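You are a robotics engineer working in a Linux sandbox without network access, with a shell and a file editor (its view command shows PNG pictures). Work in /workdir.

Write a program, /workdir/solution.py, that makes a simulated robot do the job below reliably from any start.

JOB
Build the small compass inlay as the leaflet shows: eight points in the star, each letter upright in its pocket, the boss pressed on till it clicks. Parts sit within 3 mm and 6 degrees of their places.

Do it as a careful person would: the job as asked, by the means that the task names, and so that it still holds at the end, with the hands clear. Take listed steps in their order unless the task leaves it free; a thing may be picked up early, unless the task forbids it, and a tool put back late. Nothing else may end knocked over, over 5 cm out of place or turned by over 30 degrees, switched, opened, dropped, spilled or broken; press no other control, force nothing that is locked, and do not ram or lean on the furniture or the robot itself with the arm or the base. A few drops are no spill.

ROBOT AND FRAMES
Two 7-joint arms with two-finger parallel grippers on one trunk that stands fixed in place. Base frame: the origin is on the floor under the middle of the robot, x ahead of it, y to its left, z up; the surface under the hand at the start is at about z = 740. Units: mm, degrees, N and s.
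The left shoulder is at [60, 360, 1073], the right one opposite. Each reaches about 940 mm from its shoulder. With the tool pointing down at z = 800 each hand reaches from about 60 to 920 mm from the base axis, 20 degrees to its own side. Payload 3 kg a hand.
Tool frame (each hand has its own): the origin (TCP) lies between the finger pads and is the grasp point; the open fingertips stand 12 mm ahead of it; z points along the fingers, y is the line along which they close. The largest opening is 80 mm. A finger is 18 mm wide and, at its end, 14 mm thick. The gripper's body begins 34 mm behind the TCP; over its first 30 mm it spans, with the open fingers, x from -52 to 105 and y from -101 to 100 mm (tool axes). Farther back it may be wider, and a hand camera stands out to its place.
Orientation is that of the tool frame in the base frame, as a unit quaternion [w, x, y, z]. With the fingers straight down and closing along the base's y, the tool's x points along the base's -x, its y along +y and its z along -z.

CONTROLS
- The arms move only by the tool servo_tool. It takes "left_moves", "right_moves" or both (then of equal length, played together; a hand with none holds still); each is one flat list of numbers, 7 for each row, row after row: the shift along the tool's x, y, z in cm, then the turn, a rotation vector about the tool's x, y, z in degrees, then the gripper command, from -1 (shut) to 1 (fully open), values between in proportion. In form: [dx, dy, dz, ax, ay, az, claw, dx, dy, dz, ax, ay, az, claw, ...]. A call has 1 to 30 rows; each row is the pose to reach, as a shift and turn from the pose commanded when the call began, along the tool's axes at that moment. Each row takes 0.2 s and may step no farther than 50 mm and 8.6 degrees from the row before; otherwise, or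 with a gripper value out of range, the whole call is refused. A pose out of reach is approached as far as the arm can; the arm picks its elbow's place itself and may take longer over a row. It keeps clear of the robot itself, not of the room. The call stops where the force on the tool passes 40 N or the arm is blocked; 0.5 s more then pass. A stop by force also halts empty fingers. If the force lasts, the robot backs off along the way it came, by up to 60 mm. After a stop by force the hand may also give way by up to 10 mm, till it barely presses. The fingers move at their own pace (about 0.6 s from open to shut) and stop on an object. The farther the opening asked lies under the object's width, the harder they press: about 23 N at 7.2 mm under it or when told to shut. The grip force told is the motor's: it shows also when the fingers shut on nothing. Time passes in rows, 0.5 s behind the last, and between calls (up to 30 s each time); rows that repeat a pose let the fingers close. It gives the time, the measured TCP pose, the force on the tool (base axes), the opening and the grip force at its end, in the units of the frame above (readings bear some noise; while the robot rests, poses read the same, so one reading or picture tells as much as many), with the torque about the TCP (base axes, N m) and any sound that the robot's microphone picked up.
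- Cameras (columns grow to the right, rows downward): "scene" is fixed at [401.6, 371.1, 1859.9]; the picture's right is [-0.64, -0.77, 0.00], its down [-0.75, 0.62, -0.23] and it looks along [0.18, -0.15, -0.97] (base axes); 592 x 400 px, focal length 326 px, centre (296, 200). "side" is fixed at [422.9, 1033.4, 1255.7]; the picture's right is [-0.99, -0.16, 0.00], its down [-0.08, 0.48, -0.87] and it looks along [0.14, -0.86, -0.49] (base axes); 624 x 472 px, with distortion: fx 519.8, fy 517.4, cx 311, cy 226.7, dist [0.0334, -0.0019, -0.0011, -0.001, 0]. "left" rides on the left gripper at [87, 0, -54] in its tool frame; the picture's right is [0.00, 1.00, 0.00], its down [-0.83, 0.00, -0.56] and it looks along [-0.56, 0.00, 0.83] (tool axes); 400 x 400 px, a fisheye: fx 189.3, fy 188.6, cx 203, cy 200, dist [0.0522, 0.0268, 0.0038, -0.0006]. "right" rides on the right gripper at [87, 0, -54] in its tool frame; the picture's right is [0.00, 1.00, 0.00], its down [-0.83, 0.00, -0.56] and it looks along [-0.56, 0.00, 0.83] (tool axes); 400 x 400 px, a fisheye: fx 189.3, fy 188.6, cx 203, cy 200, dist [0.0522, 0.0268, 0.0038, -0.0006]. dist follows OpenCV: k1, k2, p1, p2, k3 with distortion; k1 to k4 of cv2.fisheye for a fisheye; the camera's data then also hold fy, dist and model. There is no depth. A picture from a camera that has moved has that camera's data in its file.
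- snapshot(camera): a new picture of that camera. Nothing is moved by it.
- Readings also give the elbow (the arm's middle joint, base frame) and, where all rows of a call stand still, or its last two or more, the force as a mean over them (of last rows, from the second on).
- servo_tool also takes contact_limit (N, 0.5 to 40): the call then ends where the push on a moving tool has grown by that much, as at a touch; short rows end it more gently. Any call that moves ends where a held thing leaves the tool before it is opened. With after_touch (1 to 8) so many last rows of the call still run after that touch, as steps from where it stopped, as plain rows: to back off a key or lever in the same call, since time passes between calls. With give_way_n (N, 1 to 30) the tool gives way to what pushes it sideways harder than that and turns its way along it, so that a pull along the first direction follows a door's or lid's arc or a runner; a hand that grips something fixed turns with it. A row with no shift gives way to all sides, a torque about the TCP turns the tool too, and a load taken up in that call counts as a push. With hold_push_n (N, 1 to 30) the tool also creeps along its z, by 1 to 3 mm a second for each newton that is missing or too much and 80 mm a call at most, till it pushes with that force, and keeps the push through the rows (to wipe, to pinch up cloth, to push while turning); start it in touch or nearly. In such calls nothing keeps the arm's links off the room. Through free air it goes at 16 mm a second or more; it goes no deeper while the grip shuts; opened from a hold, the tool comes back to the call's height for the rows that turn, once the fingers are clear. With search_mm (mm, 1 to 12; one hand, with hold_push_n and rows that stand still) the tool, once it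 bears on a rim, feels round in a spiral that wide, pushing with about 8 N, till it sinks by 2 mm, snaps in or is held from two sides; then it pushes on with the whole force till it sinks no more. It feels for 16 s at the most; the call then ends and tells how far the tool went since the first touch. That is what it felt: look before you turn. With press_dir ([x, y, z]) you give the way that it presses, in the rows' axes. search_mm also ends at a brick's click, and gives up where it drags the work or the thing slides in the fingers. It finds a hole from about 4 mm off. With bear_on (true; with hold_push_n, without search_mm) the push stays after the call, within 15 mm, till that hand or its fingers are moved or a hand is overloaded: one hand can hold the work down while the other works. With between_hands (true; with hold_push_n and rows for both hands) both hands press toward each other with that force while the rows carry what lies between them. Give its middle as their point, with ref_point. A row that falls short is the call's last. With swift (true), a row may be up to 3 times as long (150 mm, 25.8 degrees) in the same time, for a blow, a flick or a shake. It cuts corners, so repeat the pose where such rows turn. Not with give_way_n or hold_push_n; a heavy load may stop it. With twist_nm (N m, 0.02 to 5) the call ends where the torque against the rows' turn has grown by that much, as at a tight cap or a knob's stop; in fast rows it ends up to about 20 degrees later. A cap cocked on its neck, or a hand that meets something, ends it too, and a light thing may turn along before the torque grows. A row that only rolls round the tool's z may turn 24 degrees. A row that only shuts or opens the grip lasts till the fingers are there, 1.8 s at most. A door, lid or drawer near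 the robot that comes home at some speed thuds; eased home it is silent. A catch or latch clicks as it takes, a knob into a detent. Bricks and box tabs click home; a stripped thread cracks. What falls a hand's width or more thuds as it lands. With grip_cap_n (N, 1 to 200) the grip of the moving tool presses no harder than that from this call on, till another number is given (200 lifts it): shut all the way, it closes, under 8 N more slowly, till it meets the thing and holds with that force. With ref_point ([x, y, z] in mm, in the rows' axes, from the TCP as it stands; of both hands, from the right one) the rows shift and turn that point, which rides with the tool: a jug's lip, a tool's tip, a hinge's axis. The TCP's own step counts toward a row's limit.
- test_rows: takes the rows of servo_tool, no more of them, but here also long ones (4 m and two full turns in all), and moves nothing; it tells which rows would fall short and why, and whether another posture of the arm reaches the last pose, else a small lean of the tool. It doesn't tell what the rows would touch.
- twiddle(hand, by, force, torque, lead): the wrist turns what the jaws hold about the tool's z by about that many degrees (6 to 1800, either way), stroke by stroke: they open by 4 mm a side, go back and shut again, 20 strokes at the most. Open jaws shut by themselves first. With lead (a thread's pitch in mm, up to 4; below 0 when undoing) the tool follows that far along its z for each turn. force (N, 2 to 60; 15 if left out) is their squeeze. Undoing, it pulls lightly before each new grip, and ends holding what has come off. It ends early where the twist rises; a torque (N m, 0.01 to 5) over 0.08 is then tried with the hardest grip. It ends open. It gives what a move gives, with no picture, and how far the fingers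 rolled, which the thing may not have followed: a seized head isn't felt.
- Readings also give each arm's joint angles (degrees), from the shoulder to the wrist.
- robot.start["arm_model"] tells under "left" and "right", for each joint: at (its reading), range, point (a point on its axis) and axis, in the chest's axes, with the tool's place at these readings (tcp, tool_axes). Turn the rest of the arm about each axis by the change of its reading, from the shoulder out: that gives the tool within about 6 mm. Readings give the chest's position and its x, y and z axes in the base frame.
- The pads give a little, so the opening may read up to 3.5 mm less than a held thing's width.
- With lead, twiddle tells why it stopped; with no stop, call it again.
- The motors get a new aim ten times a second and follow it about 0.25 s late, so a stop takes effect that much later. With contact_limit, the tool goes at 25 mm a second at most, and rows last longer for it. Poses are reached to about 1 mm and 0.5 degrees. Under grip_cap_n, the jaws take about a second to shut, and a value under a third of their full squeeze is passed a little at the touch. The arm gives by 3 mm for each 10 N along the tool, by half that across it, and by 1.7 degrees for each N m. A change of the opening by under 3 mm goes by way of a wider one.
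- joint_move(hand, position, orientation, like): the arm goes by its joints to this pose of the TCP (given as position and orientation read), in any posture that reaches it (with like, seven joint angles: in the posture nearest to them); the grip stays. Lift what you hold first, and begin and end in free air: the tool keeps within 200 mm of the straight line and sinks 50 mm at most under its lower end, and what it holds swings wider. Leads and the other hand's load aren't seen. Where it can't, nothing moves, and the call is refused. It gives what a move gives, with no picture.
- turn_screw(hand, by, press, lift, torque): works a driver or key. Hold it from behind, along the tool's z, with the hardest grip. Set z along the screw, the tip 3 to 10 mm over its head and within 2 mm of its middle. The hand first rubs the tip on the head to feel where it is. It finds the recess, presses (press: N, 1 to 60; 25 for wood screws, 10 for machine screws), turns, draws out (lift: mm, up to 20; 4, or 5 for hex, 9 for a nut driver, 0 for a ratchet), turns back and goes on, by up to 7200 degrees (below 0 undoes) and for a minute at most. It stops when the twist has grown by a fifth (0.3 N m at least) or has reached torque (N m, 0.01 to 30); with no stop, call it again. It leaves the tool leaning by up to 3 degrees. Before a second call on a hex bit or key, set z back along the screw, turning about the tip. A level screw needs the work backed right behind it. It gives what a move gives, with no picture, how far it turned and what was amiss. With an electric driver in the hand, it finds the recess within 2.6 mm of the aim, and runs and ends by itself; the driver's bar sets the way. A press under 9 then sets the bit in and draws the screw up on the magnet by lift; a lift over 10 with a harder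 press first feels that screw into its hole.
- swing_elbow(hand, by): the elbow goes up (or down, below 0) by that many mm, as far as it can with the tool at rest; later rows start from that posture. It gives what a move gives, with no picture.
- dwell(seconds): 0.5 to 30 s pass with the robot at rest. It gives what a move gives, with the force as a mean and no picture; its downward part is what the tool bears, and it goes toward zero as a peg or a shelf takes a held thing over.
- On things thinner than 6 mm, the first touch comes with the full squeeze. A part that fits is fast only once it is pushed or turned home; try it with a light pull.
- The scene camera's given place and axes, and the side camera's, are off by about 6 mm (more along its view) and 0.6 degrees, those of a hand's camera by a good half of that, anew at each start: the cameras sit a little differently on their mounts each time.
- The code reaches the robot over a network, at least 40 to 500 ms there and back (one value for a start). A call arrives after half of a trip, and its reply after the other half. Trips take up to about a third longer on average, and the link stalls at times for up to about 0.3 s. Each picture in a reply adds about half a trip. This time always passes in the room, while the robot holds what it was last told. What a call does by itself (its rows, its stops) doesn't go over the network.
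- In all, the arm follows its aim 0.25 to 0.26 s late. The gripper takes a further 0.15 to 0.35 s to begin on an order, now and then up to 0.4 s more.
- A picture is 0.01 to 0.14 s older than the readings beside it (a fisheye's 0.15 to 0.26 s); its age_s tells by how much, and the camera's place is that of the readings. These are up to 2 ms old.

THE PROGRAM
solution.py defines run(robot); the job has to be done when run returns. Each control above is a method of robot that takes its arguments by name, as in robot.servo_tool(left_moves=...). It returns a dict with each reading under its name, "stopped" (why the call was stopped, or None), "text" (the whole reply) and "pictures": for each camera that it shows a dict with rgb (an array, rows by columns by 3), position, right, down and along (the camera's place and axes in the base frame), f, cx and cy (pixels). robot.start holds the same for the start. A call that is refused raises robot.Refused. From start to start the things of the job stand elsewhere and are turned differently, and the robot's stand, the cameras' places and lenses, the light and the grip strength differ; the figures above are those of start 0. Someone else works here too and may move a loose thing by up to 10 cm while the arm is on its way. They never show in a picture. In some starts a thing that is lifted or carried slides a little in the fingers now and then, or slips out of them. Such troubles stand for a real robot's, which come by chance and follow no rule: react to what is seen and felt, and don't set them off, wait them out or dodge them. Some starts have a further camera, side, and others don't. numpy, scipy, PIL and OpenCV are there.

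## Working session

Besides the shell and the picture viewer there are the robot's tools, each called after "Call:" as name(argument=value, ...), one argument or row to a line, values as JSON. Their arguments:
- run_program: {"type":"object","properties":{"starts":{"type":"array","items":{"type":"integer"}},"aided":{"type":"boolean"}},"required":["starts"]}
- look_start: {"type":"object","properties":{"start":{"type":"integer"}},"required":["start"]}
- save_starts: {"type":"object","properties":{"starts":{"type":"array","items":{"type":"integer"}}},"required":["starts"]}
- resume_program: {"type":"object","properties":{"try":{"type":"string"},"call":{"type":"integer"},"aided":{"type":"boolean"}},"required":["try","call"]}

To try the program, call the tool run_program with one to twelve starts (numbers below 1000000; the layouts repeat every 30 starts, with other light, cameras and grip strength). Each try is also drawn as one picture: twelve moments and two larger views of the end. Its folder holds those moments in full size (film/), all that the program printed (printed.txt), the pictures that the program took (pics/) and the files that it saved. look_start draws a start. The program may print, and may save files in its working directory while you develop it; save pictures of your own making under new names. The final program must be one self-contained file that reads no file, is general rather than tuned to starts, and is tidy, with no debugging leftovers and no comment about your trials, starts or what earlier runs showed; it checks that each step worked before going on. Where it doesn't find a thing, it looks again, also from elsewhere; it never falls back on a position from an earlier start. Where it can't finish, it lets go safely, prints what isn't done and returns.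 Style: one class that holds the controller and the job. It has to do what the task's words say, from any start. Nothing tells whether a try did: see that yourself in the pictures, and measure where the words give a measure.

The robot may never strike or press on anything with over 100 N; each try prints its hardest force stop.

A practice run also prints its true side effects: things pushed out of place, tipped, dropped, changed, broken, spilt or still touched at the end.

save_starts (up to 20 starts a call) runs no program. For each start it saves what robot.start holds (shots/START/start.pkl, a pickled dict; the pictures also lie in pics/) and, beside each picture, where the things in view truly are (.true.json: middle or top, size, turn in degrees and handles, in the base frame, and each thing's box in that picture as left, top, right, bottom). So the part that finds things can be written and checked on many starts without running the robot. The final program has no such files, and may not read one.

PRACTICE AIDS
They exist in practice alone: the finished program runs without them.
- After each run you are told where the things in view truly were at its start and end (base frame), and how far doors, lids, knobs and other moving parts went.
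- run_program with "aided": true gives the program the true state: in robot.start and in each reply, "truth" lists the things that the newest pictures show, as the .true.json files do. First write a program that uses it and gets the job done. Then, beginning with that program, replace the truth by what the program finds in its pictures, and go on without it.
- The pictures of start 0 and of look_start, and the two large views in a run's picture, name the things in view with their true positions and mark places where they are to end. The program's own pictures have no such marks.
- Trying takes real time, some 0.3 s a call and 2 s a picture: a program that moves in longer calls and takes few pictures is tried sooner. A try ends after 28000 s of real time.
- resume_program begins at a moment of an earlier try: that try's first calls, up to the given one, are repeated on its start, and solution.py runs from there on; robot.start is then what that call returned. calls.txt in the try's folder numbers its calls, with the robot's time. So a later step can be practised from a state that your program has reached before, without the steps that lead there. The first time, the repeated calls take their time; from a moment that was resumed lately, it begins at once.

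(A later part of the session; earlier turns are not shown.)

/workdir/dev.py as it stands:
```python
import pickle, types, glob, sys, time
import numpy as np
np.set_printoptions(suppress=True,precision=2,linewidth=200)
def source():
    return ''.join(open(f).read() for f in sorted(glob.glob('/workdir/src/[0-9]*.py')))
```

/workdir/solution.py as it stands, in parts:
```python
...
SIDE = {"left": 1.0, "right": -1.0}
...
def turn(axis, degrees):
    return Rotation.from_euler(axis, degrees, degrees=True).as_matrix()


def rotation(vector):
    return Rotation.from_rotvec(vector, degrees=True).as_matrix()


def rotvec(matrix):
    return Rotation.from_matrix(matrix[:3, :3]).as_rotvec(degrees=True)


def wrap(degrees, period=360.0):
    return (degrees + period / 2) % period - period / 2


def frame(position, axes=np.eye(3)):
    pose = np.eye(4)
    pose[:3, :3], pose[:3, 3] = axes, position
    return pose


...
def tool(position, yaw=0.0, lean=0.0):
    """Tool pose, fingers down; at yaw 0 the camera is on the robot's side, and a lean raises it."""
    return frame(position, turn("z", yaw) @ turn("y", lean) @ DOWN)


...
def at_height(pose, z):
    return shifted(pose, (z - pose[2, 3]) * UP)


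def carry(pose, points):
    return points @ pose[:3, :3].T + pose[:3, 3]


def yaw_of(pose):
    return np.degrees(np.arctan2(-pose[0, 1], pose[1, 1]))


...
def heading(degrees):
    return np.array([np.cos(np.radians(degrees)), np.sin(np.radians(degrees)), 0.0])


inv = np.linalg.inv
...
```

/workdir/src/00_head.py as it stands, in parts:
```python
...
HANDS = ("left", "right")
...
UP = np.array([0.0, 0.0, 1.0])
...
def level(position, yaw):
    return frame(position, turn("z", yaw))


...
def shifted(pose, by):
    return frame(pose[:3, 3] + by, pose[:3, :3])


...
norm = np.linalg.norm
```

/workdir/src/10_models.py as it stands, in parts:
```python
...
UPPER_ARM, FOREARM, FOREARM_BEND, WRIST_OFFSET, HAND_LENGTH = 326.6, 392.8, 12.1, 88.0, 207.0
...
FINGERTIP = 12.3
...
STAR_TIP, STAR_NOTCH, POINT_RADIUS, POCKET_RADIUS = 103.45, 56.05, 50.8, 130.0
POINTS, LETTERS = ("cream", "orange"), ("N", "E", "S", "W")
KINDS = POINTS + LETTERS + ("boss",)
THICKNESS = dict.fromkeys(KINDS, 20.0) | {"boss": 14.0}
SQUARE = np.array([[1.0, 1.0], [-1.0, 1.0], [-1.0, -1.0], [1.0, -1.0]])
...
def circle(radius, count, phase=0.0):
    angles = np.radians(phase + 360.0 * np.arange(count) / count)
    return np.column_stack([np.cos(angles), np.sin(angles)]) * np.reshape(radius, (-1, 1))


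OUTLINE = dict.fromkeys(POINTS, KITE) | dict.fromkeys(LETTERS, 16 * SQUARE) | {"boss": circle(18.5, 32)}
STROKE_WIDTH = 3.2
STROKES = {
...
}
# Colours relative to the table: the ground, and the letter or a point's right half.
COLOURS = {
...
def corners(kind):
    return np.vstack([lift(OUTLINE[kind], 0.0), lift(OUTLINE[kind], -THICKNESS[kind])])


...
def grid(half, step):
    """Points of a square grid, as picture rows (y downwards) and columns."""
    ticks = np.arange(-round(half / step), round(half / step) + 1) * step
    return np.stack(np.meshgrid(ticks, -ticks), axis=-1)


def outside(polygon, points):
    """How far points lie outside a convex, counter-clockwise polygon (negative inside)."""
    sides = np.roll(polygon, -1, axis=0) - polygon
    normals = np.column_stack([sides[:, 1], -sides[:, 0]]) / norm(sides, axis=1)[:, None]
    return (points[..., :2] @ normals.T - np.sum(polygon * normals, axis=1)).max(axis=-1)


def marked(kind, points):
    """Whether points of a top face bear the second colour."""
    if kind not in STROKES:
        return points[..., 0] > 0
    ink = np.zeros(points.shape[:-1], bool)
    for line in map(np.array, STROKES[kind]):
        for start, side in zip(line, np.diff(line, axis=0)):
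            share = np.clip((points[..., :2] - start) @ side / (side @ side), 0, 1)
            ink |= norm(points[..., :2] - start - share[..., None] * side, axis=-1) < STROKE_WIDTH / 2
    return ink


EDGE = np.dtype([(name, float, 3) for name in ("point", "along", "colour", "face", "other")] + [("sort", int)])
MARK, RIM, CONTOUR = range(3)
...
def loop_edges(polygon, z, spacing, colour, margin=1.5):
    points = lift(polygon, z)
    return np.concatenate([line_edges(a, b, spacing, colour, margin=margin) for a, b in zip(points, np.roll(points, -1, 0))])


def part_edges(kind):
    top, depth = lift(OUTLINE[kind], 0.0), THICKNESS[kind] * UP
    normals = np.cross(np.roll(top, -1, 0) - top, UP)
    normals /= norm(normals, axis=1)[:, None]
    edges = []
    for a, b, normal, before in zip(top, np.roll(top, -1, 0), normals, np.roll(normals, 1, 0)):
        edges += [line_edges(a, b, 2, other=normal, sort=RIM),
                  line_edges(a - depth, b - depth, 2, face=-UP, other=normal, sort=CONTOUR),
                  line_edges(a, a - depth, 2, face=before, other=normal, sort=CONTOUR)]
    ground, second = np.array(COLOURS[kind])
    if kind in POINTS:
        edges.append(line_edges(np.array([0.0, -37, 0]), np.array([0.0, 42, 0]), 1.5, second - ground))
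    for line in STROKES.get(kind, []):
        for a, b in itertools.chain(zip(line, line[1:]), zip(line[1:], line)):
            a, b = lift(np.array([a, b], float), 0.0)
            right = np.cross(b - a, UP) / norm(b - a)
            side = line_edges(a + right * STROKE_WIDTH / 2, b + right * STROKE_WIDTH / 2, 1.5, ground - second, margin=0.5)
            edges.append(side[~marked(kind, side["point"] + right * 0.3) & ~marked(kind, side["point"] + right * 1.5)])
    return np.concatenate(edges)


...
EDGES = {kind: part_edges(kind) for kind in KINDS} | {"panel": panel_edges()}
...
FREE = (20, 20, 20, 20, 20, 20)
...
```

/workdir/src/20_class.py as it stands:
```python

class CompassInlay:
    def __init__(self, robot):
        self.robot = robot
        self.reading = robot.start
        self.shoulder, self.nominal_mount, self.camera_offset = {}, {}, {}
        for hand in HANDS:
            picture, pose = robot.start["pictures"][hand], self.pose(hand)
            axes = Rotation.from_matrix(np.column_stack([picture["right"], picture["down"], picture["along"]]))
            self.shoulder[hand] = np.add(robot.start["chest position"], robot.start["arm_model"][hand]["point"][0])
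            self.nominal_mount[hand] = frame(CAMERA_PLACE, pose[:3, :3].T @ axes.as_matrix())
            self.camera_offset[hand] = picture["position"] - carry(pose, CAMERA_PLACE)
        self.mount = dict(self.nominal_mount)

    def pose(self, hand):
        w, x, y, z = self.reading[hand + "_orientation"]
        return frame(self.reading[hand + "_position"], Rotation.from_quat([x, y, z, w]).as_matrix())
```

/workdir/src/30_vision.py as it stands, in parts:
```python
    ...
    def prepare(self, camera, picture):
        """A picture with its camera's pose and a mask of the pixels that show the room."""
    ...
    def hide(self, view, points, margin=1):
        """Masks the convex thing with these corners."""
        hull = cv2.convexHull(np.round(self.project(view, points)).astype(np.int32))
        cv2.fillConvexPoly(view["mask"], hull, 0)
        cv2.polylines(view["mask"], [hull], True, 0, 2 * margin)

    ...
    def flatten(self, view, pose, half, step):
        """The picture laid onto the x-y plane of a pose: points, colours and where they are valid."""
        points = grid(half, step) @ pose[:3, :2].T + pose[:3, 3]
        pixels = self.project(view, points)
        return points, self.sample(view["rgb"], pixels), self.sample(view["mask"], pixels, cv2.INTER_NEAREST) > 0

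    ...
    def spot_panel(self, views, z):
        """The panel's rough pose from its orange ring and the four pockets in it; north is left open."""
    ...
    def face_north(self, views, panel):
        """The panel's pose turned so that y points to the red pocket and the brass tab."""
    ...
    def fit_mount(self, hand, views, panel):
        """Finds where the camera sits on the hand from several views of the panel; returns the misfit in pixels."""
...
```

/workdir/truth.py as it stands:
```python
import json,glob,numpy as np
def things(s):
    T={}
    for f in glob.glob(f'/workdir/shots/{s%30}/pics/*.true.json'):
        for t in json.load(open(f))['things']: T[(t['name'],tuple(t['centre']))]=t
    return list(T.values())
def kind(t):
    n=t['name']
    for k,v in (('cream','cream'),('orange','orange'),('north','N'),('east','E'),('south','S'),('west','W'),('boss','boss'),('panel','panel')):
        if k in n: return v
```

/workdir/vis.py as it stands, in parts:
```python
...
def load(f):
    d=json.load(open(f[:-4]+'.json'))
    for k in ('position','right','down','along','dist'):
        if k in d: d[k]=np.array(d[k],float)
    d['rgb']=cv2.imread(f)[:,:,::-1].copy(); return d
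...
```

View /workdir/v/a.png

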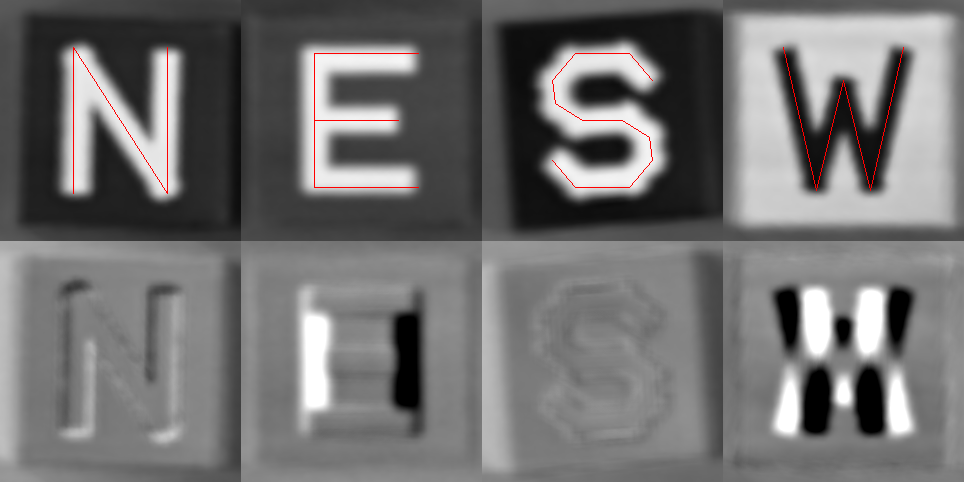

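```bash
cd /workdir; cat > t7.py <<'E'
from dev import *
exec(source())
from truth import kind,things
from scipy.ndimage import gaussian_filter
cal=pickle.load(open('cal.pkl','rb'))
acc={k:[] for k in LETTERS}
for s in (0,1,3,7,11,19,23,26):
    st=pickle.load(open(f'shots/{s}/start.pkl','rb')); c=CompassInlay(types.SimpleNamespace(start=st))
    for h in HANDS: c.mount[h]=cal[s,h]
    L=pickle.load(open(f'runs/007_start{s}/log.pkl','rb'))
    for l in L:
        if l[0][0]!='part': continue
        t=l[0][1]; k=kind(t); c.reading=l[3]; v=c.prepare(l[1],l[2])
        if k not in LETTERS or (s==7 and l[1]=='left'): continue
        g=level([*t['centre'][:2],740+THICKNESS[k]],t['yaw']); e=EDGES[k]
        P,sup=c.fit([v],e[e['sort']!=MARK],g)
        if norm(v['pose'][:3,3]-P[:3,3])>150 or sup<.6: continue
        v['rgb']=v['light']
        _,col,val=c.flatten(v,shifted(P,.7*UP),14,.2); g=col.mean(2); g=(g-g.min())/np.ptp(g)
        if k=='W': g=1-g
        if acc[k]:
            (dx,dy),_=cv2.phaseCorrelate(acc[k][0].astype(float),g.astype(float)); g=cv2.warpAffine(g,np.array([[1,0,-dx],[0,1,-dy]]),g.shape,borderMode=cv2.BORDER_REPLICATE)
        acc[k].append(g)
G=grid(14,.2)
def render(lines,w,ext,off):
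    im=np.zeros(G.shape[:2]); p=G-off
    for line in map(np.array,lines):
        for a,b in zip(line,line[1:]):
            u=(b-a)/norm(b-a); q=p-(a+b)/2
            d=np.maximum(abs(q@u)-norm(b-a)/2-ext,abs(q@[u[1],-u[0]])-w/2)
            im=np.maximum(im,np.clip(.5-d/.2,0,1))
    return im
F={'N':(lambda p:[[(-p[0],-p[1]),(-p[0],p[1])],[(p[0],-p[1]),(p[0],p[1])],[(-p[2],p[3]),(p[2],-p[3])]],[7,11,7,11]),
'E':(lambda p:[[(p[0],p[1]),(p[2],p[1])],[(p[0],-p[1]),(p[2],-p[1])],[(p[2],-p[4]),(p[2],p[4])],[(p[2],0),(p[3],0)]],[8,9,-7,5.5,11]),
'S':(lambda p:[[(p[0],p[1]),(p[2],p[3]),(-p[4],p[3]),(-p[5],p[6]),(-p[7],p[8]),(-p[9],0),(p[9],0),(p[7],-p[8]),(p[5],-p[6]),(p[4],-p[3]),(-p[2],-p[3]),(-p[0],-p[1])]],[7.5,7,4,10,4,7.5,7,7.5,3,4]),
'W':(lambda p:[[(-p[0],p[1]),(-p[2],-p[3]),(0,p[4]),(p[2],-p[3]),(p[0],p[1])]],[9,11,4,10.5,6])}
ims=[]
for k in LETTERS:
    m=np.mean(acc[k],0); f,p0=F[k]
    mod=lambda x:x[5]+x[6]*gaussian_filter(render(f(x[7:]),x[0],x[1]*(k=='S'),x[2:4]),x[4])
    r=least_squares(lambda x:(mod(x)-m).ravel(),np.r_[3.6,0,0,0,3,0,1,p0],diff_step=None,x_scale=1.)
    print(k,r.x,r.fun.std()); ims.append(np.vstack([m,mod(r.x)]))
cv2.imwrite('v/a.png',np.clip(np.hstack(ims)*255,0,255).astype(np.uint8))
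E
python t7.py
```

```text
N [ 3.64 57.18  0.17  0.01  3.47  0.04  0.83  6.49 10.79  7.53 10.52] 0.016564600013580014
E [   3.58   19.18   96.2     0.02    3.64    0.06    0.86  -87.72    8.94 -102.47  -90.28   10.71] 0.020730906254542346
S [ 3.62  1.79  0.09 -0.34  3.92  0.02  0.89  6.62  6.18  3.83  8.95  3.8   6.5   6.28  6.5   2.7   3.77] 0.021400613844856906
W [   3.33   -0.      0.12 -108.15    3.63    0.16    0.82    8.71  119.11    4.11  -97.69  114.43] 0.03875021637288182
```

View /workdir/v/a.png

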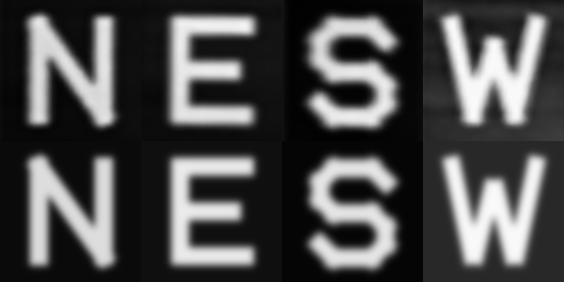

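```bash
cd /workdir; python - <<'E'
s=open('src/10_models.py').read()
a=s.index("STROKE_WIDTH = 3.2"); b=s.index("# Colours relative")
s=s[:a]+'''STROKE_WIDTH, STROKE_HEIGHT = 3.6, 0.7
STROKES = {
    "N": [[(-6.5, -9), (-6.5, 9), (6.5, -9), (6.5, 9)]],
    "E": [[(6.5, 9), (-6.5, 9), (-6.5, -9), (6.5, -9)], [(-6.5, 0), (4, 0)]],
    "S": [[(6.5, 6.3), (3.8, 9), (-3.8, 9), (-6.5, 6.3), (-6.5, 2.7), (-3.8, 0), (3.8, 0), (6.5, -2.7), (6.5, -6.3),
           (3.8, -9), (-3.8, -9), (-6.5, -6.3)]],
    "W": [[(-8.3, 9), (-4.3, -9), (0, 4.5), (4.3, -9), (8.3, 9)]],
}
'''+s[b:]
a=s.index("def marked("); b=s.index("EDGE = np.dtype")
s=s[:a]+'''def bars(kind):
    """The rectangles that make up a letter."""
    for line in STROKES.get(kind, []):
        for start, end in zip(np.array(line, float), np.array(line[1:], float)):
            along = (end - start) / norm(end - start)
            half = np.array([norm(end - start) + STROKE_WIDTH, STROKE_WIDTH]) / 2
            yield (start + end) / 2 + (SQUARE * half) @ np.array([along, [-along[1], along[0]]])


def marked(kind, points):
    """Whether points of a top face bear the second colour."""
    if kind not in STROKES:
        return points[..., 0] > 0
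    return np.min([outside(bar, points) for bar in bars(kind)], axis=0) < 0


'''+s[b:]
a=s.index("    for line in STROKES.get(kind, []):\n        for a, b in itertools.chain"); b=s.index("    return np.concatenate(edges)")
s=s[:a]+'''    for bar in bars(kind):
        sides = loop_edges(bar, STROKE_HEIGHT, 1.5, ground - second, margin=0.5)
        right = np.cross(sides["along"], UP)
        edges.append(sides[~marked(kind, sides["point"] + 0.3 * right) & ~marked(kind, sides["point"] + 1.5 * right)])
'''+s[b:]
open('src/10_models.py','w').write(s)
s=open('src/20_class.py').read()
s=s.replace('''        self.mount = dict(self.nominal_mount)
''','''        self.mount = dict(self.nominal_mount)
        self.aim = {hand: self.pose(hand) for hand in HANDS}
        self.opening = dict.fromkeys(HANDS, 80.0)
''')
open('src/20_class.py','w').write(s)
E
cat > src/40_motion.py <<'E'

    # ------------------------------------------------------------------ moving

    def posture(self, hand, pose):
        """How far the wrist is from the shoulder at a tool pose, and how far the last joint is wound."""
        along, back = pose[:3, 2], -pose[:3, 0]
        wrist = flange = pose[:3, 3] - HAND_LENGTH * along - self.shoulder[hand]
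        for _ in range(4):
            span = norm(wrist)
            cosine = (FOREARM ** 2 + span ** 2 - UPPER_ARM ** 2) / (2 * FOREARM * span)
            slope = np.arcsin(wrist[2] / span) - np.arccos(np.clip(cosine, -1, 1)) - np.radians(FOREARM_BEND)
            forearm = np.cos(slope) * heading(np.degrees(np.arctan2(wrist[1], wrist[0]))) + np.sin(slope) * UP
            offset = forearm - (forearm @ along) * along
            offset /= norm(offset)
            wrist = flange - WRIST_OFFSET * offset
        roll = np.degrees(np.arctan2(np.cross(back, offset) @ along, back @ offset))
        return norm(wrist), wrap(SIDE[hand] * roll + 45) - 45

    def wound_yaw(self, hand, pose):
        """The tool's yaw, counted so that a change of it never passes the last joint's stop."""
        x, y = (pose[:3, 3] - self.shoulder[hand])[:2]
        middle = np.degrees(np.arctan2(y, x)) - 45 * SIDE[hand]
        return middle + wrap(yaw_of(pose) - middle)

    def between(self, hand, start, goal, step):
        yaws = [self.wound_yaw(hand, pose) for pose in (start, goal)]
        first, last = (turn("z", -yaw) @ pose[:3, :3] for yaw, pose in zip(yaws, (start, goal)))
        lean, shift = rotvec(last @ first.T), goal[:3, 3] - start[:3, 3]
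        count = int(np.ceil(max(norm(shift) / step, np.hypot(yaws[1] - yaws[0], norm(lean)) / 7.5, 1)))
        return [frame(start[:3, 3] + t * shift, turn("z", yaws[0] + t * (yaws[1] - yaws[0])) @ rotation(t * lean) @ first)
                for t in np.arange(1, count + 1) / count]

    def move(self, hand, *goals, step=45.0, rest=0, opening=None, **options):
        if opening is not None:
            self.opening[hand] = opening
        path = [self.aim[hand]]
        for goal in goals:
            path += self.between(hand, path[-1], goal, step)
        path = path[1:] + path[-1:] * rest
        while path:
            size = 30 if len(path) <= 30 and norm(rotvec(inv(self.aim[hand]) @ path[len(path) // 2])) < 80 else 22
            part, path = path[:size], path[size:]
            steps = [inv(self.aim[hand]) @ pose for pose in part]
            rows = [float(v) for s in steps for v in (*s[:3, 3] / 10, *rotvec(s), self.opening[hand] / 40 - 1)]
            self.reading = self.robot.servo_tool(**{hand + "_moves": rows}, **options)
            now = self.pose(hand)
            miss = now[:3, 3] - part[-1][:3, 3]
            twist = rotvec(now @ inv(part[-1]))
            if self.reading["stopped"] or norm(miss) > 8 or norm(twist) > 2 or "hold_push_n" in options:
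                self.aim[hand] = now
                return False
            self.aim[hand] = frame(part[-1][:3, 3] + 0.3 * miss, rotation(0.3 * twist) @ part[-1][:3, :3])
        return True
E
cat > build.py <<'E'
import sys
from dev import source
open('/workdir/solution.py','w').write(source()+''.join(open(f).read() for f in sys.argv[1:]))
E
cat > exbase.py <<'E'


import pickle
np.set_printoptions(suppress=True, precision=2, linewidth=200)
def kind_of(t):
    for k, v in (('cream','cream'),('orange','orange'),('north','N'),('east','E'),('south','S'),('west','W'),('boss','boss'),('panel','panel')):
        if k in t['name']: return v
def grasps(kind):
    if kind in POINTS: return [22.5, -22.5, 202.5, 157.5]
    return [0, 90, 180, 270]
class X(CompassInlay):
    log = []
    def look(self, camera, tag=''):
        r = self.robot.snapshot(camera=camera); p = r['pictures'][camera]; self.truth = r.get('truth')
        self.log.append((tag, camera, p, {k: v for k, v in self.reading.items() if k not in ('pictures', 'text')}, self.truth))
        return self.prepare(camera, p)
    def say(self, h, tag, ref=None):
        r = self.reading; p = self.pose(h)[:3, 3]
        print('  ', tag, p if ref is None else (inv(ref) @ self.pose(h))[:3, 3], 'F', r.get(h + '_mean force', r[h + '_force']), 'w', r[h + '_width'], r['stopped'] and r['stopped'][:150], r.get('sound', ''))
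    def calibrate(self, h, C):
        s = SIDE[h]; V = []
        for dx, dy, yaw, lean, z in ((20, -50 * s, 0, 0, 900), (-50, 0, -90 * s, 0, 870), (-40, 50 * s, -170 * s, 20, 880), (0, 70 * s, 50 * s, 0, 850)):
            self.move(h, tool([C[0] + dx, C[1] + dy, z], yaw, lean), rest=1); V.append(self.look(h, 'cal'))
        P, sc = self.spot_panel(V[:1], 765); P = self.face_north(V, P)
        self.panel, mis = self.fit_mount(h, V, P); print(h, 'cal', self.panel[:3, 3], yaw_of(self.panel), mis)
    def settle(self, h, goal, tol=0.5):
        for i in range(5):
            self.move(h, goal, rest=1)
            if norm((self.pose(h) - goal)[:3, 3]) < tol: break
        print('   settle', i, (self.pose(h) - goal)[:3, 3], rotvec(self.pose(h) @ inv(goal)))
    def slot(self, name):
        if name in LETTERS: return level([*circle(130, 4, 90)['NWSE'.index(name)], 10], 0)
        if name == 'boss': return level([0, 0, 24], 0)
        return level([0, 0, 10], -45 * name) @ level([0, POINT_RADIUS + 0.9, 0], 0)
    def pick(self, h, kind, guess, slot, depth, tang=False):
        target = self.panel @ slot
        def cost(a):
            c = 0
            for P in (guess, target):
                span, roll = self.posture(h, P @ tool([0, 0, 5], a)); c += abs(roll + 45) / 100 + 100 * (abs(roll + 45) > 150) + 100 * (span > 714)
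            if tang: c += 10 * abs((slot @ tool([0, 0, 0], a))[:2, 1] @ slot[:2, 3]) / 130
            return c
        a = min(grasps(kind), key=cost); G = tool([0, 0, FINGERTIP - depth], a); print(kind, 'grasp', a, cost(a))
        W = 38.9 if kind in POINTS else 32 if kind in LETTERS else 37
        self.move(h, at_height(self.aim[h], 850), at_height(guess @ G, 850), at_height(guess @ G, 812), opening=W + 18, rest=1)
        P, sup = self.fit([self.look(h, 'hover')], EDGES[kind], guess); print('   hover', (inv(guess) @ P)[:2, 3], sup)
        self.settle(h, shifted(P @ G, 10 * UP), 1.0)
        self.move(h, P @ G, contact_limit=5); self.say(h, 'down', P)
        self.move(h, self.aim[h], rest=5, opening=0); self.say(h, 'shut', P)
        held = inv(self.pose(h)) @ P
        self.move(h, at_height(self.aim[h], 822), step=15, rest=1); self.say(h, 'lift')
        return W, self.inhand(h, kind, held)
    def inhand(self, h, kind, held, v=None):
        v = v or self.look(h, 'held'); out = []
        for slack in ((3, 3, 0.3, 0.5, 0.5, 2), FREE):
            P, sup = self.fit([v], EDGES[kind], v['tool'] @ held, slack, (4, 3, 2, 1.5, 1.5)); d = inv(v['tool'] @ held) @ P
            print('   inhand', d[:3, 3], rotvec(d), round(sup, 2)); out.append(inv(v['tool']) @ P)
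        return out[0]
    def over(self, h, kind, held, slot):
        self.move(h, at_height(self.panel @ slot @ inv(held), 822), rest=1, step=30)
        v = self.look(h, 'over'); held = self.inhand(h, kind, held, v)
        self.hide(v, carry(v['tool'] @ held, corners(kind)), 2)
        for k, s in self.placed: self.hide(v, carry(self.panel @ s, corners(k)), 2)
        P, sup = self.fit([v], EDGES['panel'], self.panel); d = inv(self.panel) @ P; print('   panel', d[:2, 3], round(yaw_of(d), 2), round(sup, 2))
        self.panel = level(P[:3, 3], yaw_of(P))
        return held
    def check(self, h, kind, slot):
        self.move(h, at_height(self.aim[h], 830), rest=1, step=20); v = self.look(h, 'check')
        P, sup = self.fit([v], EDGES[kind], self.panel @ slot); d = inv(self.panel @ slot) @ P
        print('   seated', d[:3, 3], rotvec(d), round(sup, 2)); self.placed.append((kind, slot))
    def part(self, kind, side, n=0):
        T = sorted([t for t in self.robot.start['truth'] if kind_of(t) == kind and (t['centre'][1] - self.panel[1, 3]) * side > 0], key=lambda t: t['centre'][0]); t = T[n]
        g = level([*t['centre'][:2], 740 + THICKNESS[kind]], t['yaw'])
        return g @ level([0, -6, 0], 0) if kind in POINTS else g
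E
cat > ex5.py <<'E'
def run(robot):
    c = X(robot); c.placed = []
    pan = [t for t in robot.start['truth'] if 'panel' in t['name']][0]
    C = np.array(pan['centre']) - 14 * heading(pan['yaw'] + 90)
    c.move('left', tool([380, 480, 1020])); h = 'right'
    c.calibrate(h, C)
    for n, k in enumerate((2, 4)):
        slot = c.slot(k); W, held = c.pick(h, 'cream', c.part('cream', -1, n), slot, 8)
        held = c.over(h, 'cream', held, slot); S = c.panel @ slot
        at = lambda y, z: S @ level([0, y, z], 0) @ inv(held)
        c.settle(h, at(-2.7, 13), 0.6)
        c.move(h, at(-2.7, 0.5), contact_limit=3); c.say(h, 'down', at(0, 0))
        c.move(h, at(3, 0.5), contact_limit=2, step=1); c.say(h, 'out', at(0, 0))
        c.look(h, 'in')
        c.move(h, c.aim[h], opening=W + 6, rest=4); c.say(h, 'open', at(0, 0))
        c.check(h, 'cream', slot)
    slot = c.slot(3); W, held = c.pick(h, 'orange', c.part('orange', -1, 0), slot, 6.5)
    held = c.over(h, 'orange', held, slot); S = c.panel @ slot
    at = lambda y, z: S @ level([0, y, z], 0) @ inv(held)
    c.settle(h, at(2.5, 23), 0.6)
    c.move(h, at(2.5, 7), contact_limit=3); c.say(h, 'down', at(0, 0))
    c.look(h, 'in')
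    c.move(h, c.aim[h], rest=3, hold_push_n=6, search_mm=4); c.say(h, 'search', at(0, 0)); print(c.reading['text'][:700])
    c.look(h, 'in')
    c.move(h, c.aim[h], opening=W + 6, rest=4); c.say(h, 'open', at(0, 0))
    c.check(h, 'orange', slot)
    slot = c.slot('N'); W, held = c.pick(h, 'N', c.part('N', -1), slot, 8, True)
    held = c.over(h, 'N', held, slot); S = c.panel @ slot
    at = lambda y, z: S @ level([0, y, z], 0) @ inv(held)
    c.settle(h, at(0, 13), 0.5)
    c.move(h, at(0, 5), contact_limit=3); c.say(h, 'down', at(0, 0))
    c.move(h, c.aim[h], rest=3, hold_push_n=8, search_mm=4); c.say(h, 'search', at(0, 0)); print(c.reading['text'][:700])
    c.look(h, 'in')
    c.move(h, c.aim[h], opening=W + 6, rest=4); c.say(h, 'open', at(0, 0))
    c.check(h, 'N', slot)
    c.move(h, at_height(c.aim[h], 950))
    pickle.dump(c.log, open('log.pkl', 'wb'))
E
python build.py exbase.py ex5.py; cat > t8.py <<'E'
from dev import *
exec(source())
from truth import kind,things
for s in range(30):
    T=things(s); p=[t for t in T if kind(t)=='panel'][0]; C=np.array(p['centre'])-14*heading(p['yaw']+90)
    d=lambda q:min(np.hypot(q[0]-60,q[1]-y) for y in (360,-360))
    print(s,C[:2].round(),'N',int(d(C+130*heading(p['yaw']+90))),int(np.hypot(*(C+130*heading(p['yaw']+90)-[60,-360,0])[:2])),[(kind(t),int(d(t['centre']))) for t in T if kind(t) in KINDS and d(t['centre'])>790],end=' | ')
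E
python t8.py
```

```text
0 [619. 164.] N 713 870 [('S', 805)] | 1 [714.  32.] N 849 876 [('cream', 842), ('cream', 831), ('orange', 823)] | 2 [683. -15.] N 828 828 [('orange', 794)] | 3 [712. 110.] N 820 913 [('cream', 882), ('N', 824), ('boss', 875)] | 4 [713. 177.] N 802 953 [('orange', 885)] | 5 [660.  33.] N 802 825 [('orange', 855), ('orange', 791)] | 6 [702. 117.] N 810 905 [('cream', 849), ('cream', 809), ('cream', 812)] | 7 [733. 135.] N 833 943 [('cream', 872), ('cream', 811)] | 8 [683. 135.] N 785 901 [] | 9 [683.  35.] N 820 850 [] | 10 [679.  83.] N 795 874 [('orange', 832), ('W', 855)] | 11 [733.  35.] N 866 894 [('cream', 835), ('orange', 825)] | 12 [684.  -6.] N 832 832 [('W', 829)] | 13 [688. 139.] N 789 907 [('N', 808)] | 14 [683.  85.] N 801 874 [('S', 801), ('boss', 846)] | 15 [667. 145.] N 770 888 [('boss', 851)] | 16 [733.  70.] N 853 911 [('cream', 791), ('orange', 857)] | 17 [669.  60.] N 799 847 [('cream', 792), ('boss', 846)] | 18 [689.  54.] N 818 864 [('cream', 819), ('boss', 833)] | 19 [600.  28.] N 583 753 [('cream', 825), ('W', 855)] | 20 [669. -18.] N 810 810 [] | 21 [719.  39.] N 853 882 [('orange', 845), ('orange', 851)] | 22 [665. 164.] N 761 900 [('cream', 858), ('W', 870), ('boss', 803)] | 23 [683.  35.] N 820 850 [] | 24 [673.  44.] N 807 845 [('cream', 815), ('cream', 874)] | 25 [616.  43.] N 755 795 [] | 26 [625.  94.] N 745 827 [('cream', 867), ('cream', 841), ('cream', 819), ('orange', 845)] | 27 [683.  35.] N 820 850 [] | 28 [681. 116.] N 788 891 [('cream', 797), ('orange', 792), ('boss', 855)] | 29 [657.   8.] N 810 810 [('boss', 821)] | 
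```

Call:
run_program(
  starts=[25],
  aided=true,
)

```text
start 25: the program ran to its end; ended at 144 s after 98 calls; force stops 2, the hardest at 40 N; side effects: none; picture: runs/008_start25/film.png
truly, at the start (base frame, mm): routed inlay panel middle [630.0, 43.0, 762.0], turned -90.0 degrees; cream compass point middle [577.0, 250.0, 750.0], turned -83.0 degrees; cream compass point middle [793.0, -301.0, 750.0], turned -174.0 degrees; cream compass point middle [669.0, -177.0, 750.0], turned -70.0 degrees; cream compass point middle [734.0, 439.0, 750.0], turned -125.0 degrees; orange compass point middle [586.0, -464.0, 750.0], turned -154.0 degrees; orange compass point middle [847.0, 310.0, 750.0], turned -72.0 degrees; orange compass point middle [803.0, -174.0, 750.0], turned 70.0 degrees; orange compass point middle [491.0, 442.0, 750.0], turned 91.0 degrees; north letter tile middle [788.0, -435.0, 750.0], turned 94.0 degrees; east letter tile middle [671.0, 526.0, 750.0], turned 66.0 degrees; south letter tile middle [610.0, 369.0, 750.0], turned 51.0 degrees; west letter tile middle [420.0, -270.0, 750.0], turned 49.0 degrees; brass center boss middle [685.0, -404.0, 750.0], turned -129.0 degrees
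truly, at the end (base frame, mm): routed inlay panel middle [628.0, 35.0, 762.0], turned -89.0 degrees; cream compass point middle [577.0, 250.0, 750.0], turned -83.0 degrees; cream compass point middle [793.0, -301.0, 750.0], turned -173.0 degrees; cream compass point middle [673.0, -177.0, 750.0], turned -71.0 degrees; cream compass point middle [734.0, 439.0, 750.0], turned -125.0 degrees; orange compass point middle [587.0, -465.0, 750.0], turned -156.0 degrees; orange compass point middle [847.0, 310.0, 750.0], turned -72.0 degrees; orange compass point middle [803.0, -174.0, 750.0], turned 70.0 degrees; orange compass point middle [491.0, 442.0, 750.0], turned 91.0 degrees; north letter tile middle [743.0, 37.0, 765.0], turned -89.0 degrees; east letter tile middle [671.0, 526.0, 750.0], turned 66.0 degrees; south letter tile middle [610.0, 369.0, 750.0], turned 51.0 degrees; west letter tile middle [420.0, -270.0, 750.0], turned 49.0 degrees; brass center boss middle [685.0, -404.0, 750.0], turned -129.0 degrees; leaflet middle [994.0, 21.0, 873.0], turned -88.0 degrees; black clamp knob middle [603.0, 585.0, 751.0], turned 90.0 degrees
truly, parts that move: sample box lid flap turns from 90 (shut) to 0 (open) degrees: 0 at the start, 0 to 0 on the way, 0 at the end; sample box lid turns from 90 (shut) to 0 (open) degrees: 0 at the start, 0 to 0 on the way, 0 at the end; sample box right lid wing turns from 90 (shut) to 0 (open) degrees: 0 at the start, 0 to 0 on the way, 0 at the end
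 is now the me 
clock: 107.2
left_position: [380.7, 481.0, 1020.3]
left_orientation: [0.0, 0.0, 1.0, 0.0]
left_force: [0.5, -0.4, 0.3]
left_mean force: [0.02, -0.04, -0.04]
left_torque: [-0.04, 0.01, -0.03]
left_width: 80.1
left_finger_force: 0.0
left_joint angles: [-2.0, -35.3, -18.9, 158.6, -13.1, 55.9, -10.2]
left_elbow: [-59.4, 381.3, 1375.1]
right_position: [572.0, 8.8, 767.7]
right_orientation: [0.0, 0.199, 0.98, -0.001]
right_force: [0.5, -0.1, -0.3]
right_mean force: [-0.21, -0.22, 4.86]
right_torque: [-0.02, 0.0, -0.02]
right_width: 13.6
right_finger_force: 3.4
right_joint angles: [32.1, 41.2, 3.7, 106.9, -4.6, 32.1, 61.8]
right_elbow: [288.2, -209.9, 1254.2]
right joints allow a turn about the too
   open [10.62  4.85 18.51] F [1.33, 7.53, 0.2] w 43.5 None 
   seated [0.29 2.84 0.  ] [-0.   -0.    1.45] 0.24
N grasp 270 1.3937288934640628
   hover [0.15 2.11] 0.896551724137931
   settle 2 [-0.29  0.2   0.3 ] [-0.23 -0.12  0.07]
   down [-1.81 -0.09  5.  ] F [0.4, -0.7, 1.0] w 49.9 None 
   shut [-1.69  0.21  4.7 ] F [0.03, 0.08, 0.28] w 31.3 None 
   lift [ 786.1 -435.4  822.8] F [0.0, -0.2, 0.4] w 31.3 None 
   inhand [-2.07 -2.43  0.05] [ 0.02  0.02 -0.28] 0.86
   inhand [-2.06 -2.41  0.08] [ 0.15  0.37 -0.54] 0.85
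   inhand [0.01 0.02 0.01] [ 0.05  0.01 -0.08] 0.89
   inhand [0.01 0.12 0.08] [ 0.28  0.28 -0.23] 0.86
   panel [ 5.99 -3.92] 1.31 0.93
   settle 4 [ 0.64 -0.13  0.6 ] [ 0.03 -0.06 -0.03]
   down [ 0.4   1.13 -5.1 ] F [-0.2, 0.8, -0.1] w 31.3 None 
   search [-0.28  0.83  0.3 ] F [-1.39, -1.07, 6.76] w 31.3 stopped in row 4 (right hand): it sank and bears again, or is held from two sides; the commanded pose is now the measured one 
clock: 139.5
left_position: [380.6, 481.3, 1020.1]
left_orientation: [0.0, -0.001, 1.0, 0.0]
left_force: [0.4, -0.5, -1.3]
left_mean force: [-0.19, 0.0, 0.08]
left_torque: [0.01, -0.02, -0.03]
left_width: 80.1
left_finger_force: 0.0
left_joint angles: [-2.1, -35.3, -18.9, 158.6, -13.1, 55.9, -10.2]
left_elbow: [-57.9, 380.3, 1374.8]
right_position: [745.1, 37.2, 779.4]
right_orientation: [-0.001, 1.0, 0.01, 0.001]
right_force: [0.7, 0.4, 0.3]
right_mean force: [-1.39, -1.07, 6.76]
right_torque: [0.02, 0.01, 0.0]
right_width: 31.3
right_finger_force: 30.3
right_joint angles: [16.5, 75.7, 30.7, 45.0, -32.9, 65.4, -141.3]
right_elbow: [361.2, -229.4, 1082.2]
right joints allow a turn about the 
   open [-0.28  0.83  0.3 ] F [-0.03, 0.11, 0.25] w 38.1 None 
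   seated [0.61 0.23 0.  ] [ 0.   -0.   -0.45] 0.88
```

```bash
cd /workdir; grep -v -E '^(left_|right_|clock|right joints| is now)' runs/008_start25/printed.txt | head -48; ls runs/008_start25/pics | head -30 | tr '\n' ' '
```

```text
right cal [615.91  43.15 765.  ] -90.51709235398687 0.471246580245973
cream grasp 157.5 1.2614650392548665
   hover [ 0.88 -0.52] 0.8223467284628937
   settle 2 [ 0.02  0.06 -0.6 ] [ 0.08 -0.08 -0.28]
   down [ 0.09  0.42 12.2 ] F [-0.3, -0.1, 0.3] w 56.9 stopped in row 1 (right hand): the force on the tool changed by as much as was asked; the commanded pose now lies on the row's line, as far along as t 
   shut [ 0.02  0.55 12.4 ] F [-0.1, -0.08, 0.01] w 0.2 None 
   lift [ 663.  -179.2  821.7] F [0.8, 0.2, 0.0] w 0.2 None 
   inhand [ 0.29 -1.15 -0.02] [ 0.   -0.01  0.19] 0.37
   inhand [ 3.28 -0.68  3.53] [-2.76 -4.45  3.54] 0.38
   inhand [-0.32  0.71  0.01] [-0.06  0.   -0.75] 0.26
   inhand [1.38 1.13 1.34] [-2.31 -3.06  2.3 ] 0.28
   panel [-0.24  0.25] 0.26 0.94
   settle 3 [0.   0.09 0.46] [-0.18  0.12  0.22]
   down [ 1.23  1.96 -0.56] F [-0.4, -0.3, -0.3] w 0.2 None 
   out [-1.46 -2.44 -0.45] F [0.2, 0.1, 0.2] w 0.2 None 
   open [-1.46 -2.44 -0.35] F [0.04, 0.07, 0.06] w 45.1 None 
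   seated [-1.78 -0.6   0.  ] [ 0.    0.   -1.33] 0.21
cream grasp -22.5 1.298521380959909
   hover [-0.55  0.45] 0.6621621621621622
   settle 1 [0.24 0.03 0.3 ] [-0.11  0.02 -0.19]
   down [-0.54  0.02 12.3 ] F [-0.2, 0.1, 0.3] w 57.1 stopped in row 1 (right hand): the force on the tool changed by as much as was asked; the commanded pose now lies on the row's line, as far along as t 
   shut [-0.    0.37 12.4 ] F [-0.15, -0.14, 0.25] w 0.0 None 
   lift [ 791.4 -296.2  821.5] F [-0.4, -0.2, 0.3] w 0.0 None 
   inhand [-1.3  -0.58 -0.01] [-0.03 -0.01 -0.01] 0.41
   inhand [-2.8  -0.22  2.5 ] [0.88 1.61 0.7 ] 0.4
   inhand [0.28 0.16 0.01] [-0.03 -0.01  0.14] 0.23
   inhand [ 0.34 -0.44 -0.62] [1.49 0.78 1.08] 0.24
   panel [-0.65 -0.55] -0.02 0.98
   settle 3 [-0.16 -0.42  0.07] [ 0.18 -0.04 -0.  ]
   down [ 0.56 -1.05 -0.07] F [1.4, 0.0, -0.7] w 0.0 None 
   out [ 0.93  2.61 -1.26] F [-0.6, 0.6, -0.2] w 0.0 None 
   open [ 0.87  2.74 -1.36] F [0.13, 0.07, 0.08] w 44.8 None 
   seated [-0.95  3.34  0.  ] [ 0.    0.   -3.58] 0.22
orange grasp 202.5 1.1727041655534216
   hover [0.2  0.48] 0.8828828828828829
   settle 1 [ 0.6   0.33 -0.1 ] [ 0.05 -0.1   0.11]
   down [-0.64 -0.17 12.3 ] F [-0.9, -0.3, -0.1] w 56.9 stopped in row 1 (right hand): the force on the tool passed its limit at 40 N (the readings are from after the stop); the commanded pose is now the me 
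   shut [-0.73 -0.13 12.5 ] F [-0.08, -0.01, 0.02] w 0.1 None 
   lift [ 584.5 -458.7  821.7] F [0.6, 0.7, -0.1] w 0.1 None 
   inhand [ 0.08 -0.08  0.  ] [ 0.03 -0.01  0.49] 0.24
   inhand [-0.65  0.7  -0.84] [-1.9  -0.56  4.2 ] 0.25
   inhand [-0.72 -0.45  0.02] [-0.03 -0.02 -0.3 ] 0.28
   inhand [ 0.26 -1.06  1.25] [ 2.18 -2.71 -3.11] 0.3
   panel [1.7  1.09] -0.16 0.97
   settle 4 [0.34 1.43 0.16] [0.11 0.1  0.06]
   down [ 3.71 -2.59 -7.46] F [-0.4, -1.0, 1.2] w 0.1 None 
   search [ 8.28 -0.13 19.82] F [-0.21, -0.22, 4.86] w 13.6 stopped in row 4 (right hand): the force on the tool passed its limit at 40 N (the readings are from after the stop); the commanded pose is now the me 
   open [10.62  4.85 18.51] F [1.33, 7.53, 0.2] w 43.5 None 
000_left.json 000_left.png 000_right.json 000_right.png 000_scene.json 000_scene.png 000_side.json 000_side.png 004_right.json 004_right.png 006_right.json 006_right.png 009_right.json 009_right.png 013_right.json 013_right.png 016_right.json 016_right.png 024_right.json 024_right.png 027_right.json 027_right.png 035_right.json 035_right.png 038_right.json 038_right.png 042_right.json 042_right.png 049_right.json 049_right.png 
```

```bash
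cd /workdir; sed -i 's/return \[22.5, -22.5, 202.5, 157.5\]/return [67.5, 112.5, 247.5, 292.5]/; s/self.move(h, P @ G, contact_limit=5)/self.move(h, P @ G, contact_limit=4, step=2)/' exbase.py; sed -i "s/; print(c.reading\['text'\]\[:700\])/; print([l for l in c.reading['text'].split('\\\\n')[1:] if not l.startswith(('left','right_','right j','clock','chest'))])/; s/contact_limit=3)/contact_limit=3, step=1.5)/" ex5.py; python build.py exbase.py ex5.py; grep -n search ex5.py
```

```text
23:    c.move(h, c.aim[h], rest=3, hold_push_n=6, search_mm=4); c.say(h, 'search', at(0, 0)); print([l for l in c.reading['text'].split('\n')[1:] if not l.startswith(('left','right_','right j','clock','chest'))])
32:    c.move(h, c.aim[h], rest=3, hold_push_n=8, search_mm=4); c.say(h, 'search', at(0, 0)); print([l for l in c.reading['text'].split('\n')[1:] if not l.startswith(('left','right_','right j','clock','chest'))])
```

Call:
run_program(
  starts=[25],
  aided=true,
)

```text
start 25: the program ran to its end; ended at 146 s after 100 calls; force stops 0; side effects: none; picture: runs/009_start25/film.png
truly, at the start (base frame, mm): routed inlay panel middle [630.0, 43.0, 762.0], turned -90.0 degrees; cream compass point middle [577.0, 250.0, 750.0], turned -83.0 degrees; cream compass point middle [793.0, -301.0, 750.0], turned -174.0 degrees; cream compass point middle [669.0, -177.0, 750.0], turned -70.0 degrees; cream compass point middle [734.0, 439.0, 750.0], turned -125.0 degrees; orange compass point middle [586.0, -464.0, 750.0], turned -154.0 degrees; orange compass point middle [847.0, 310.0, 750.0], turned -72.0 degrees; orange compass point middle [803.0, -174.0, 750.0], turned 70.0 degrees; orange compass point middle [491.0, 442.0, 750.0], turned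 91.0 degrees; north letter tile middle [788.0, -435.0, 750.0], turned 94.0 degrees; east letter tile middle [671.0, 526.0, 750.0], turned 66.0 degrees; south letter tile middle [610.0, 369.0, 750.0], turned 51.0 degrees; west letter tile middle [420.0, -270.0, 750.0], turned 49.0 degrees; brass center boss middle [685.0, -404.0, 750.0], turned -129.0 degrees
truly, at the end (base frame, mm): routed inlay panel middle [630.0, 43.0, 762.0], turned -90.0 degrees; cream compass point middle [577.0, 250.0, 750.0], turned -83.0 degrees; cream compass point middle [785.0, -302.0, 750.0], turned 178.0 degrees; cream compass point middle [673.0, -272.0, 750.0], turned -106.0 degrees; cream compass point middle [734.0, 439.0, 750.0], turned -125.0 degrees; orange compass point middle [575.0, 2.0, 765.0], turned 135.0 degrees; orange compass point middle [847.0, 310.0, 750.0], turned -72.0 degrees; orange compass point middle [803.0, -174.0, 750.0], turned 70.0 degrees; orange compass point middle [491.0, 442.0, 750.0], turned 91.0 degrees; north letter tile middle [745.0, 43.0, 765.0], turned -90.0 degrees; east letter tile middle [671.0, 526.0, 750.0], turned 66.0 degrees; south letter tile middle [610.0, 369.0, 750.0], turned 51.0 degrees; west letter tile middle [420.0, -270.0, 750.0], turned 49.0 degrees; brass center boss middle [685.0, -404.0, 750.0], turned -129.0 degrees; leaflet middle [994.0, 21.0, 873.0], turned -88.0 degrees; black clamp knob middle [603.0, 585.0, 751.0], turned 90.0 degrees
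truly, parts that move: sample box lid flap turns from 90 (shut) to 0 (open) degrees: 0 at the start, 0 to 0 on the way, 0 at the end; sample box lid turns from 90 (shut) to 0 (open) degrees: 0 at the start, 0 to 0 on the way, 0 at the end; sample box right lid wing turns from 90 (shut) to 0 (open) degrees: 0 at the start, 0 to 0 on the way, 0 at the end
  -0.15] 0.3
orange grasp 247.5 1.1718549435987566
   hover [ 0.46 -0.37] 0.9203980099502488
   settle 2 [ 0.7  -0.03 -0.7 ] [-0.08  0.08  0.11]
   down [-1.02  0.19  6.2 ] F [0.7, -0.1, 0.6] w 56.5 None 
   shut [-1.07  0.32  6.2 ] F [-0.17, 0.04, 0.17] w 37.5 None 
   lift [ 583.  -459.   822.8] F [0.2, -1.0, -0.5] w 37.5 None 
   inhand [-1.12 -0.45 -0.13] [ 0.24  0.02 -0.51] 0.95
   inhand [-1.52 -1.25 -0.96] [ 0.13 -0.95 -0.45] 0.91
   inhand [ 0.05  0.86 -0.05] [-0.    0.02  0.53] 0.84
   inhand [-0.34  0.21 -0.79] [-0.95 -0.29  0.93] 0.86
   panel [0.58 1.25] -1.14 0.72
   settle 2 [ 0.11 -0.26  0.53] [0.21 0.13 0.09]
   down [ 1.73 -0.88 -9.93] F [-0.3, 0.4, 0.6] w 37.5 stopped in row 11 (right hand): the force on the tool changed by as much as was asked; the commanded pose now lies on the row's line, as far along as  
   search [-0.16 -0.69  0.17] F [-0.15, 0.65, 4.25] w 37.5 stopped in row 4 (right hand): it sank and bears again, or is held from two sides; the commanded pose is now the measured one 
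['the right tool went since the first touch: [1.3, 0.9, -9.8]', 'stopped in row 4 (right hand): it sank and bears again, or is held from two sides; the commanded pose is now the measured one']
   open [-0.16 -0.69  0.17] F [-0.16, -0.06, -0.01] w 44.7 None 
   seated [-0.87  0.52 -0.  ] [ 0.   -0.    1.39] 0.9
N grasp 270 1.3853886809031273
   hover [0.57 2.36] 0.7471264367816092
   settle 2 [ 0.19 -0.8  -0.3 ] [ 0.   -0.   -0.34]
   down [ 0.35 -0.91  4.7 ] F [0.8, -0.5, -0.9] w 49.5 None 
   shut [ 0.35 -0.81  4.7 ] F [0.23, 0.0, 0.16] w 31.2 None 
   lift [ 786.3 -433.9  820.7] F [-0.7, -0.2, 0.5] w 31.2 None 
   inhand [ 0.19 -2.73  0.05] [-0.12  0.01 -0.49] 0.81
   inhand [ 0.19 -2.71  0.05] [-0.42  0.04 -0.58] 0.86
   inhand [ 0.01  0.05 -0.01] [-0.01  0.06  0.13] 0.88
   inhand [ 0.03 -0.01 -0.03] [ 0.08  0.77 -0.31] 0.85
   panel [-1.79 -1.43] 0.87 0.93
   settle 4 [-0.45 -0.65  0.34] [-0.04 -0.1   0.13]
   down [ 0.56 -0.15 -4.04] F [0.2, 0.4, -1.0] w 31.2 None 
   search [0.06 0.15 0.16] F [-1.76, -0.93, 6.87] w 31.2 stopped in row 4 (right hand): it sank and bears again, or is held from two sides; the commanded pose is now the measured one 
['the right tool went since the first touch: [-1.0, -0.8, 0.1]', 'stopped in row 4 (right hand): it sank and bears again, or is held from two sides; the commanded pose is now the measured one']
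   open [0.06 0.15 0.16] F [0.07, 0.14, 0.15] w 38.1 None 
   seated [0.44 0.2  0.  ] [ 0.   -0.   -0.33] 0.86
```

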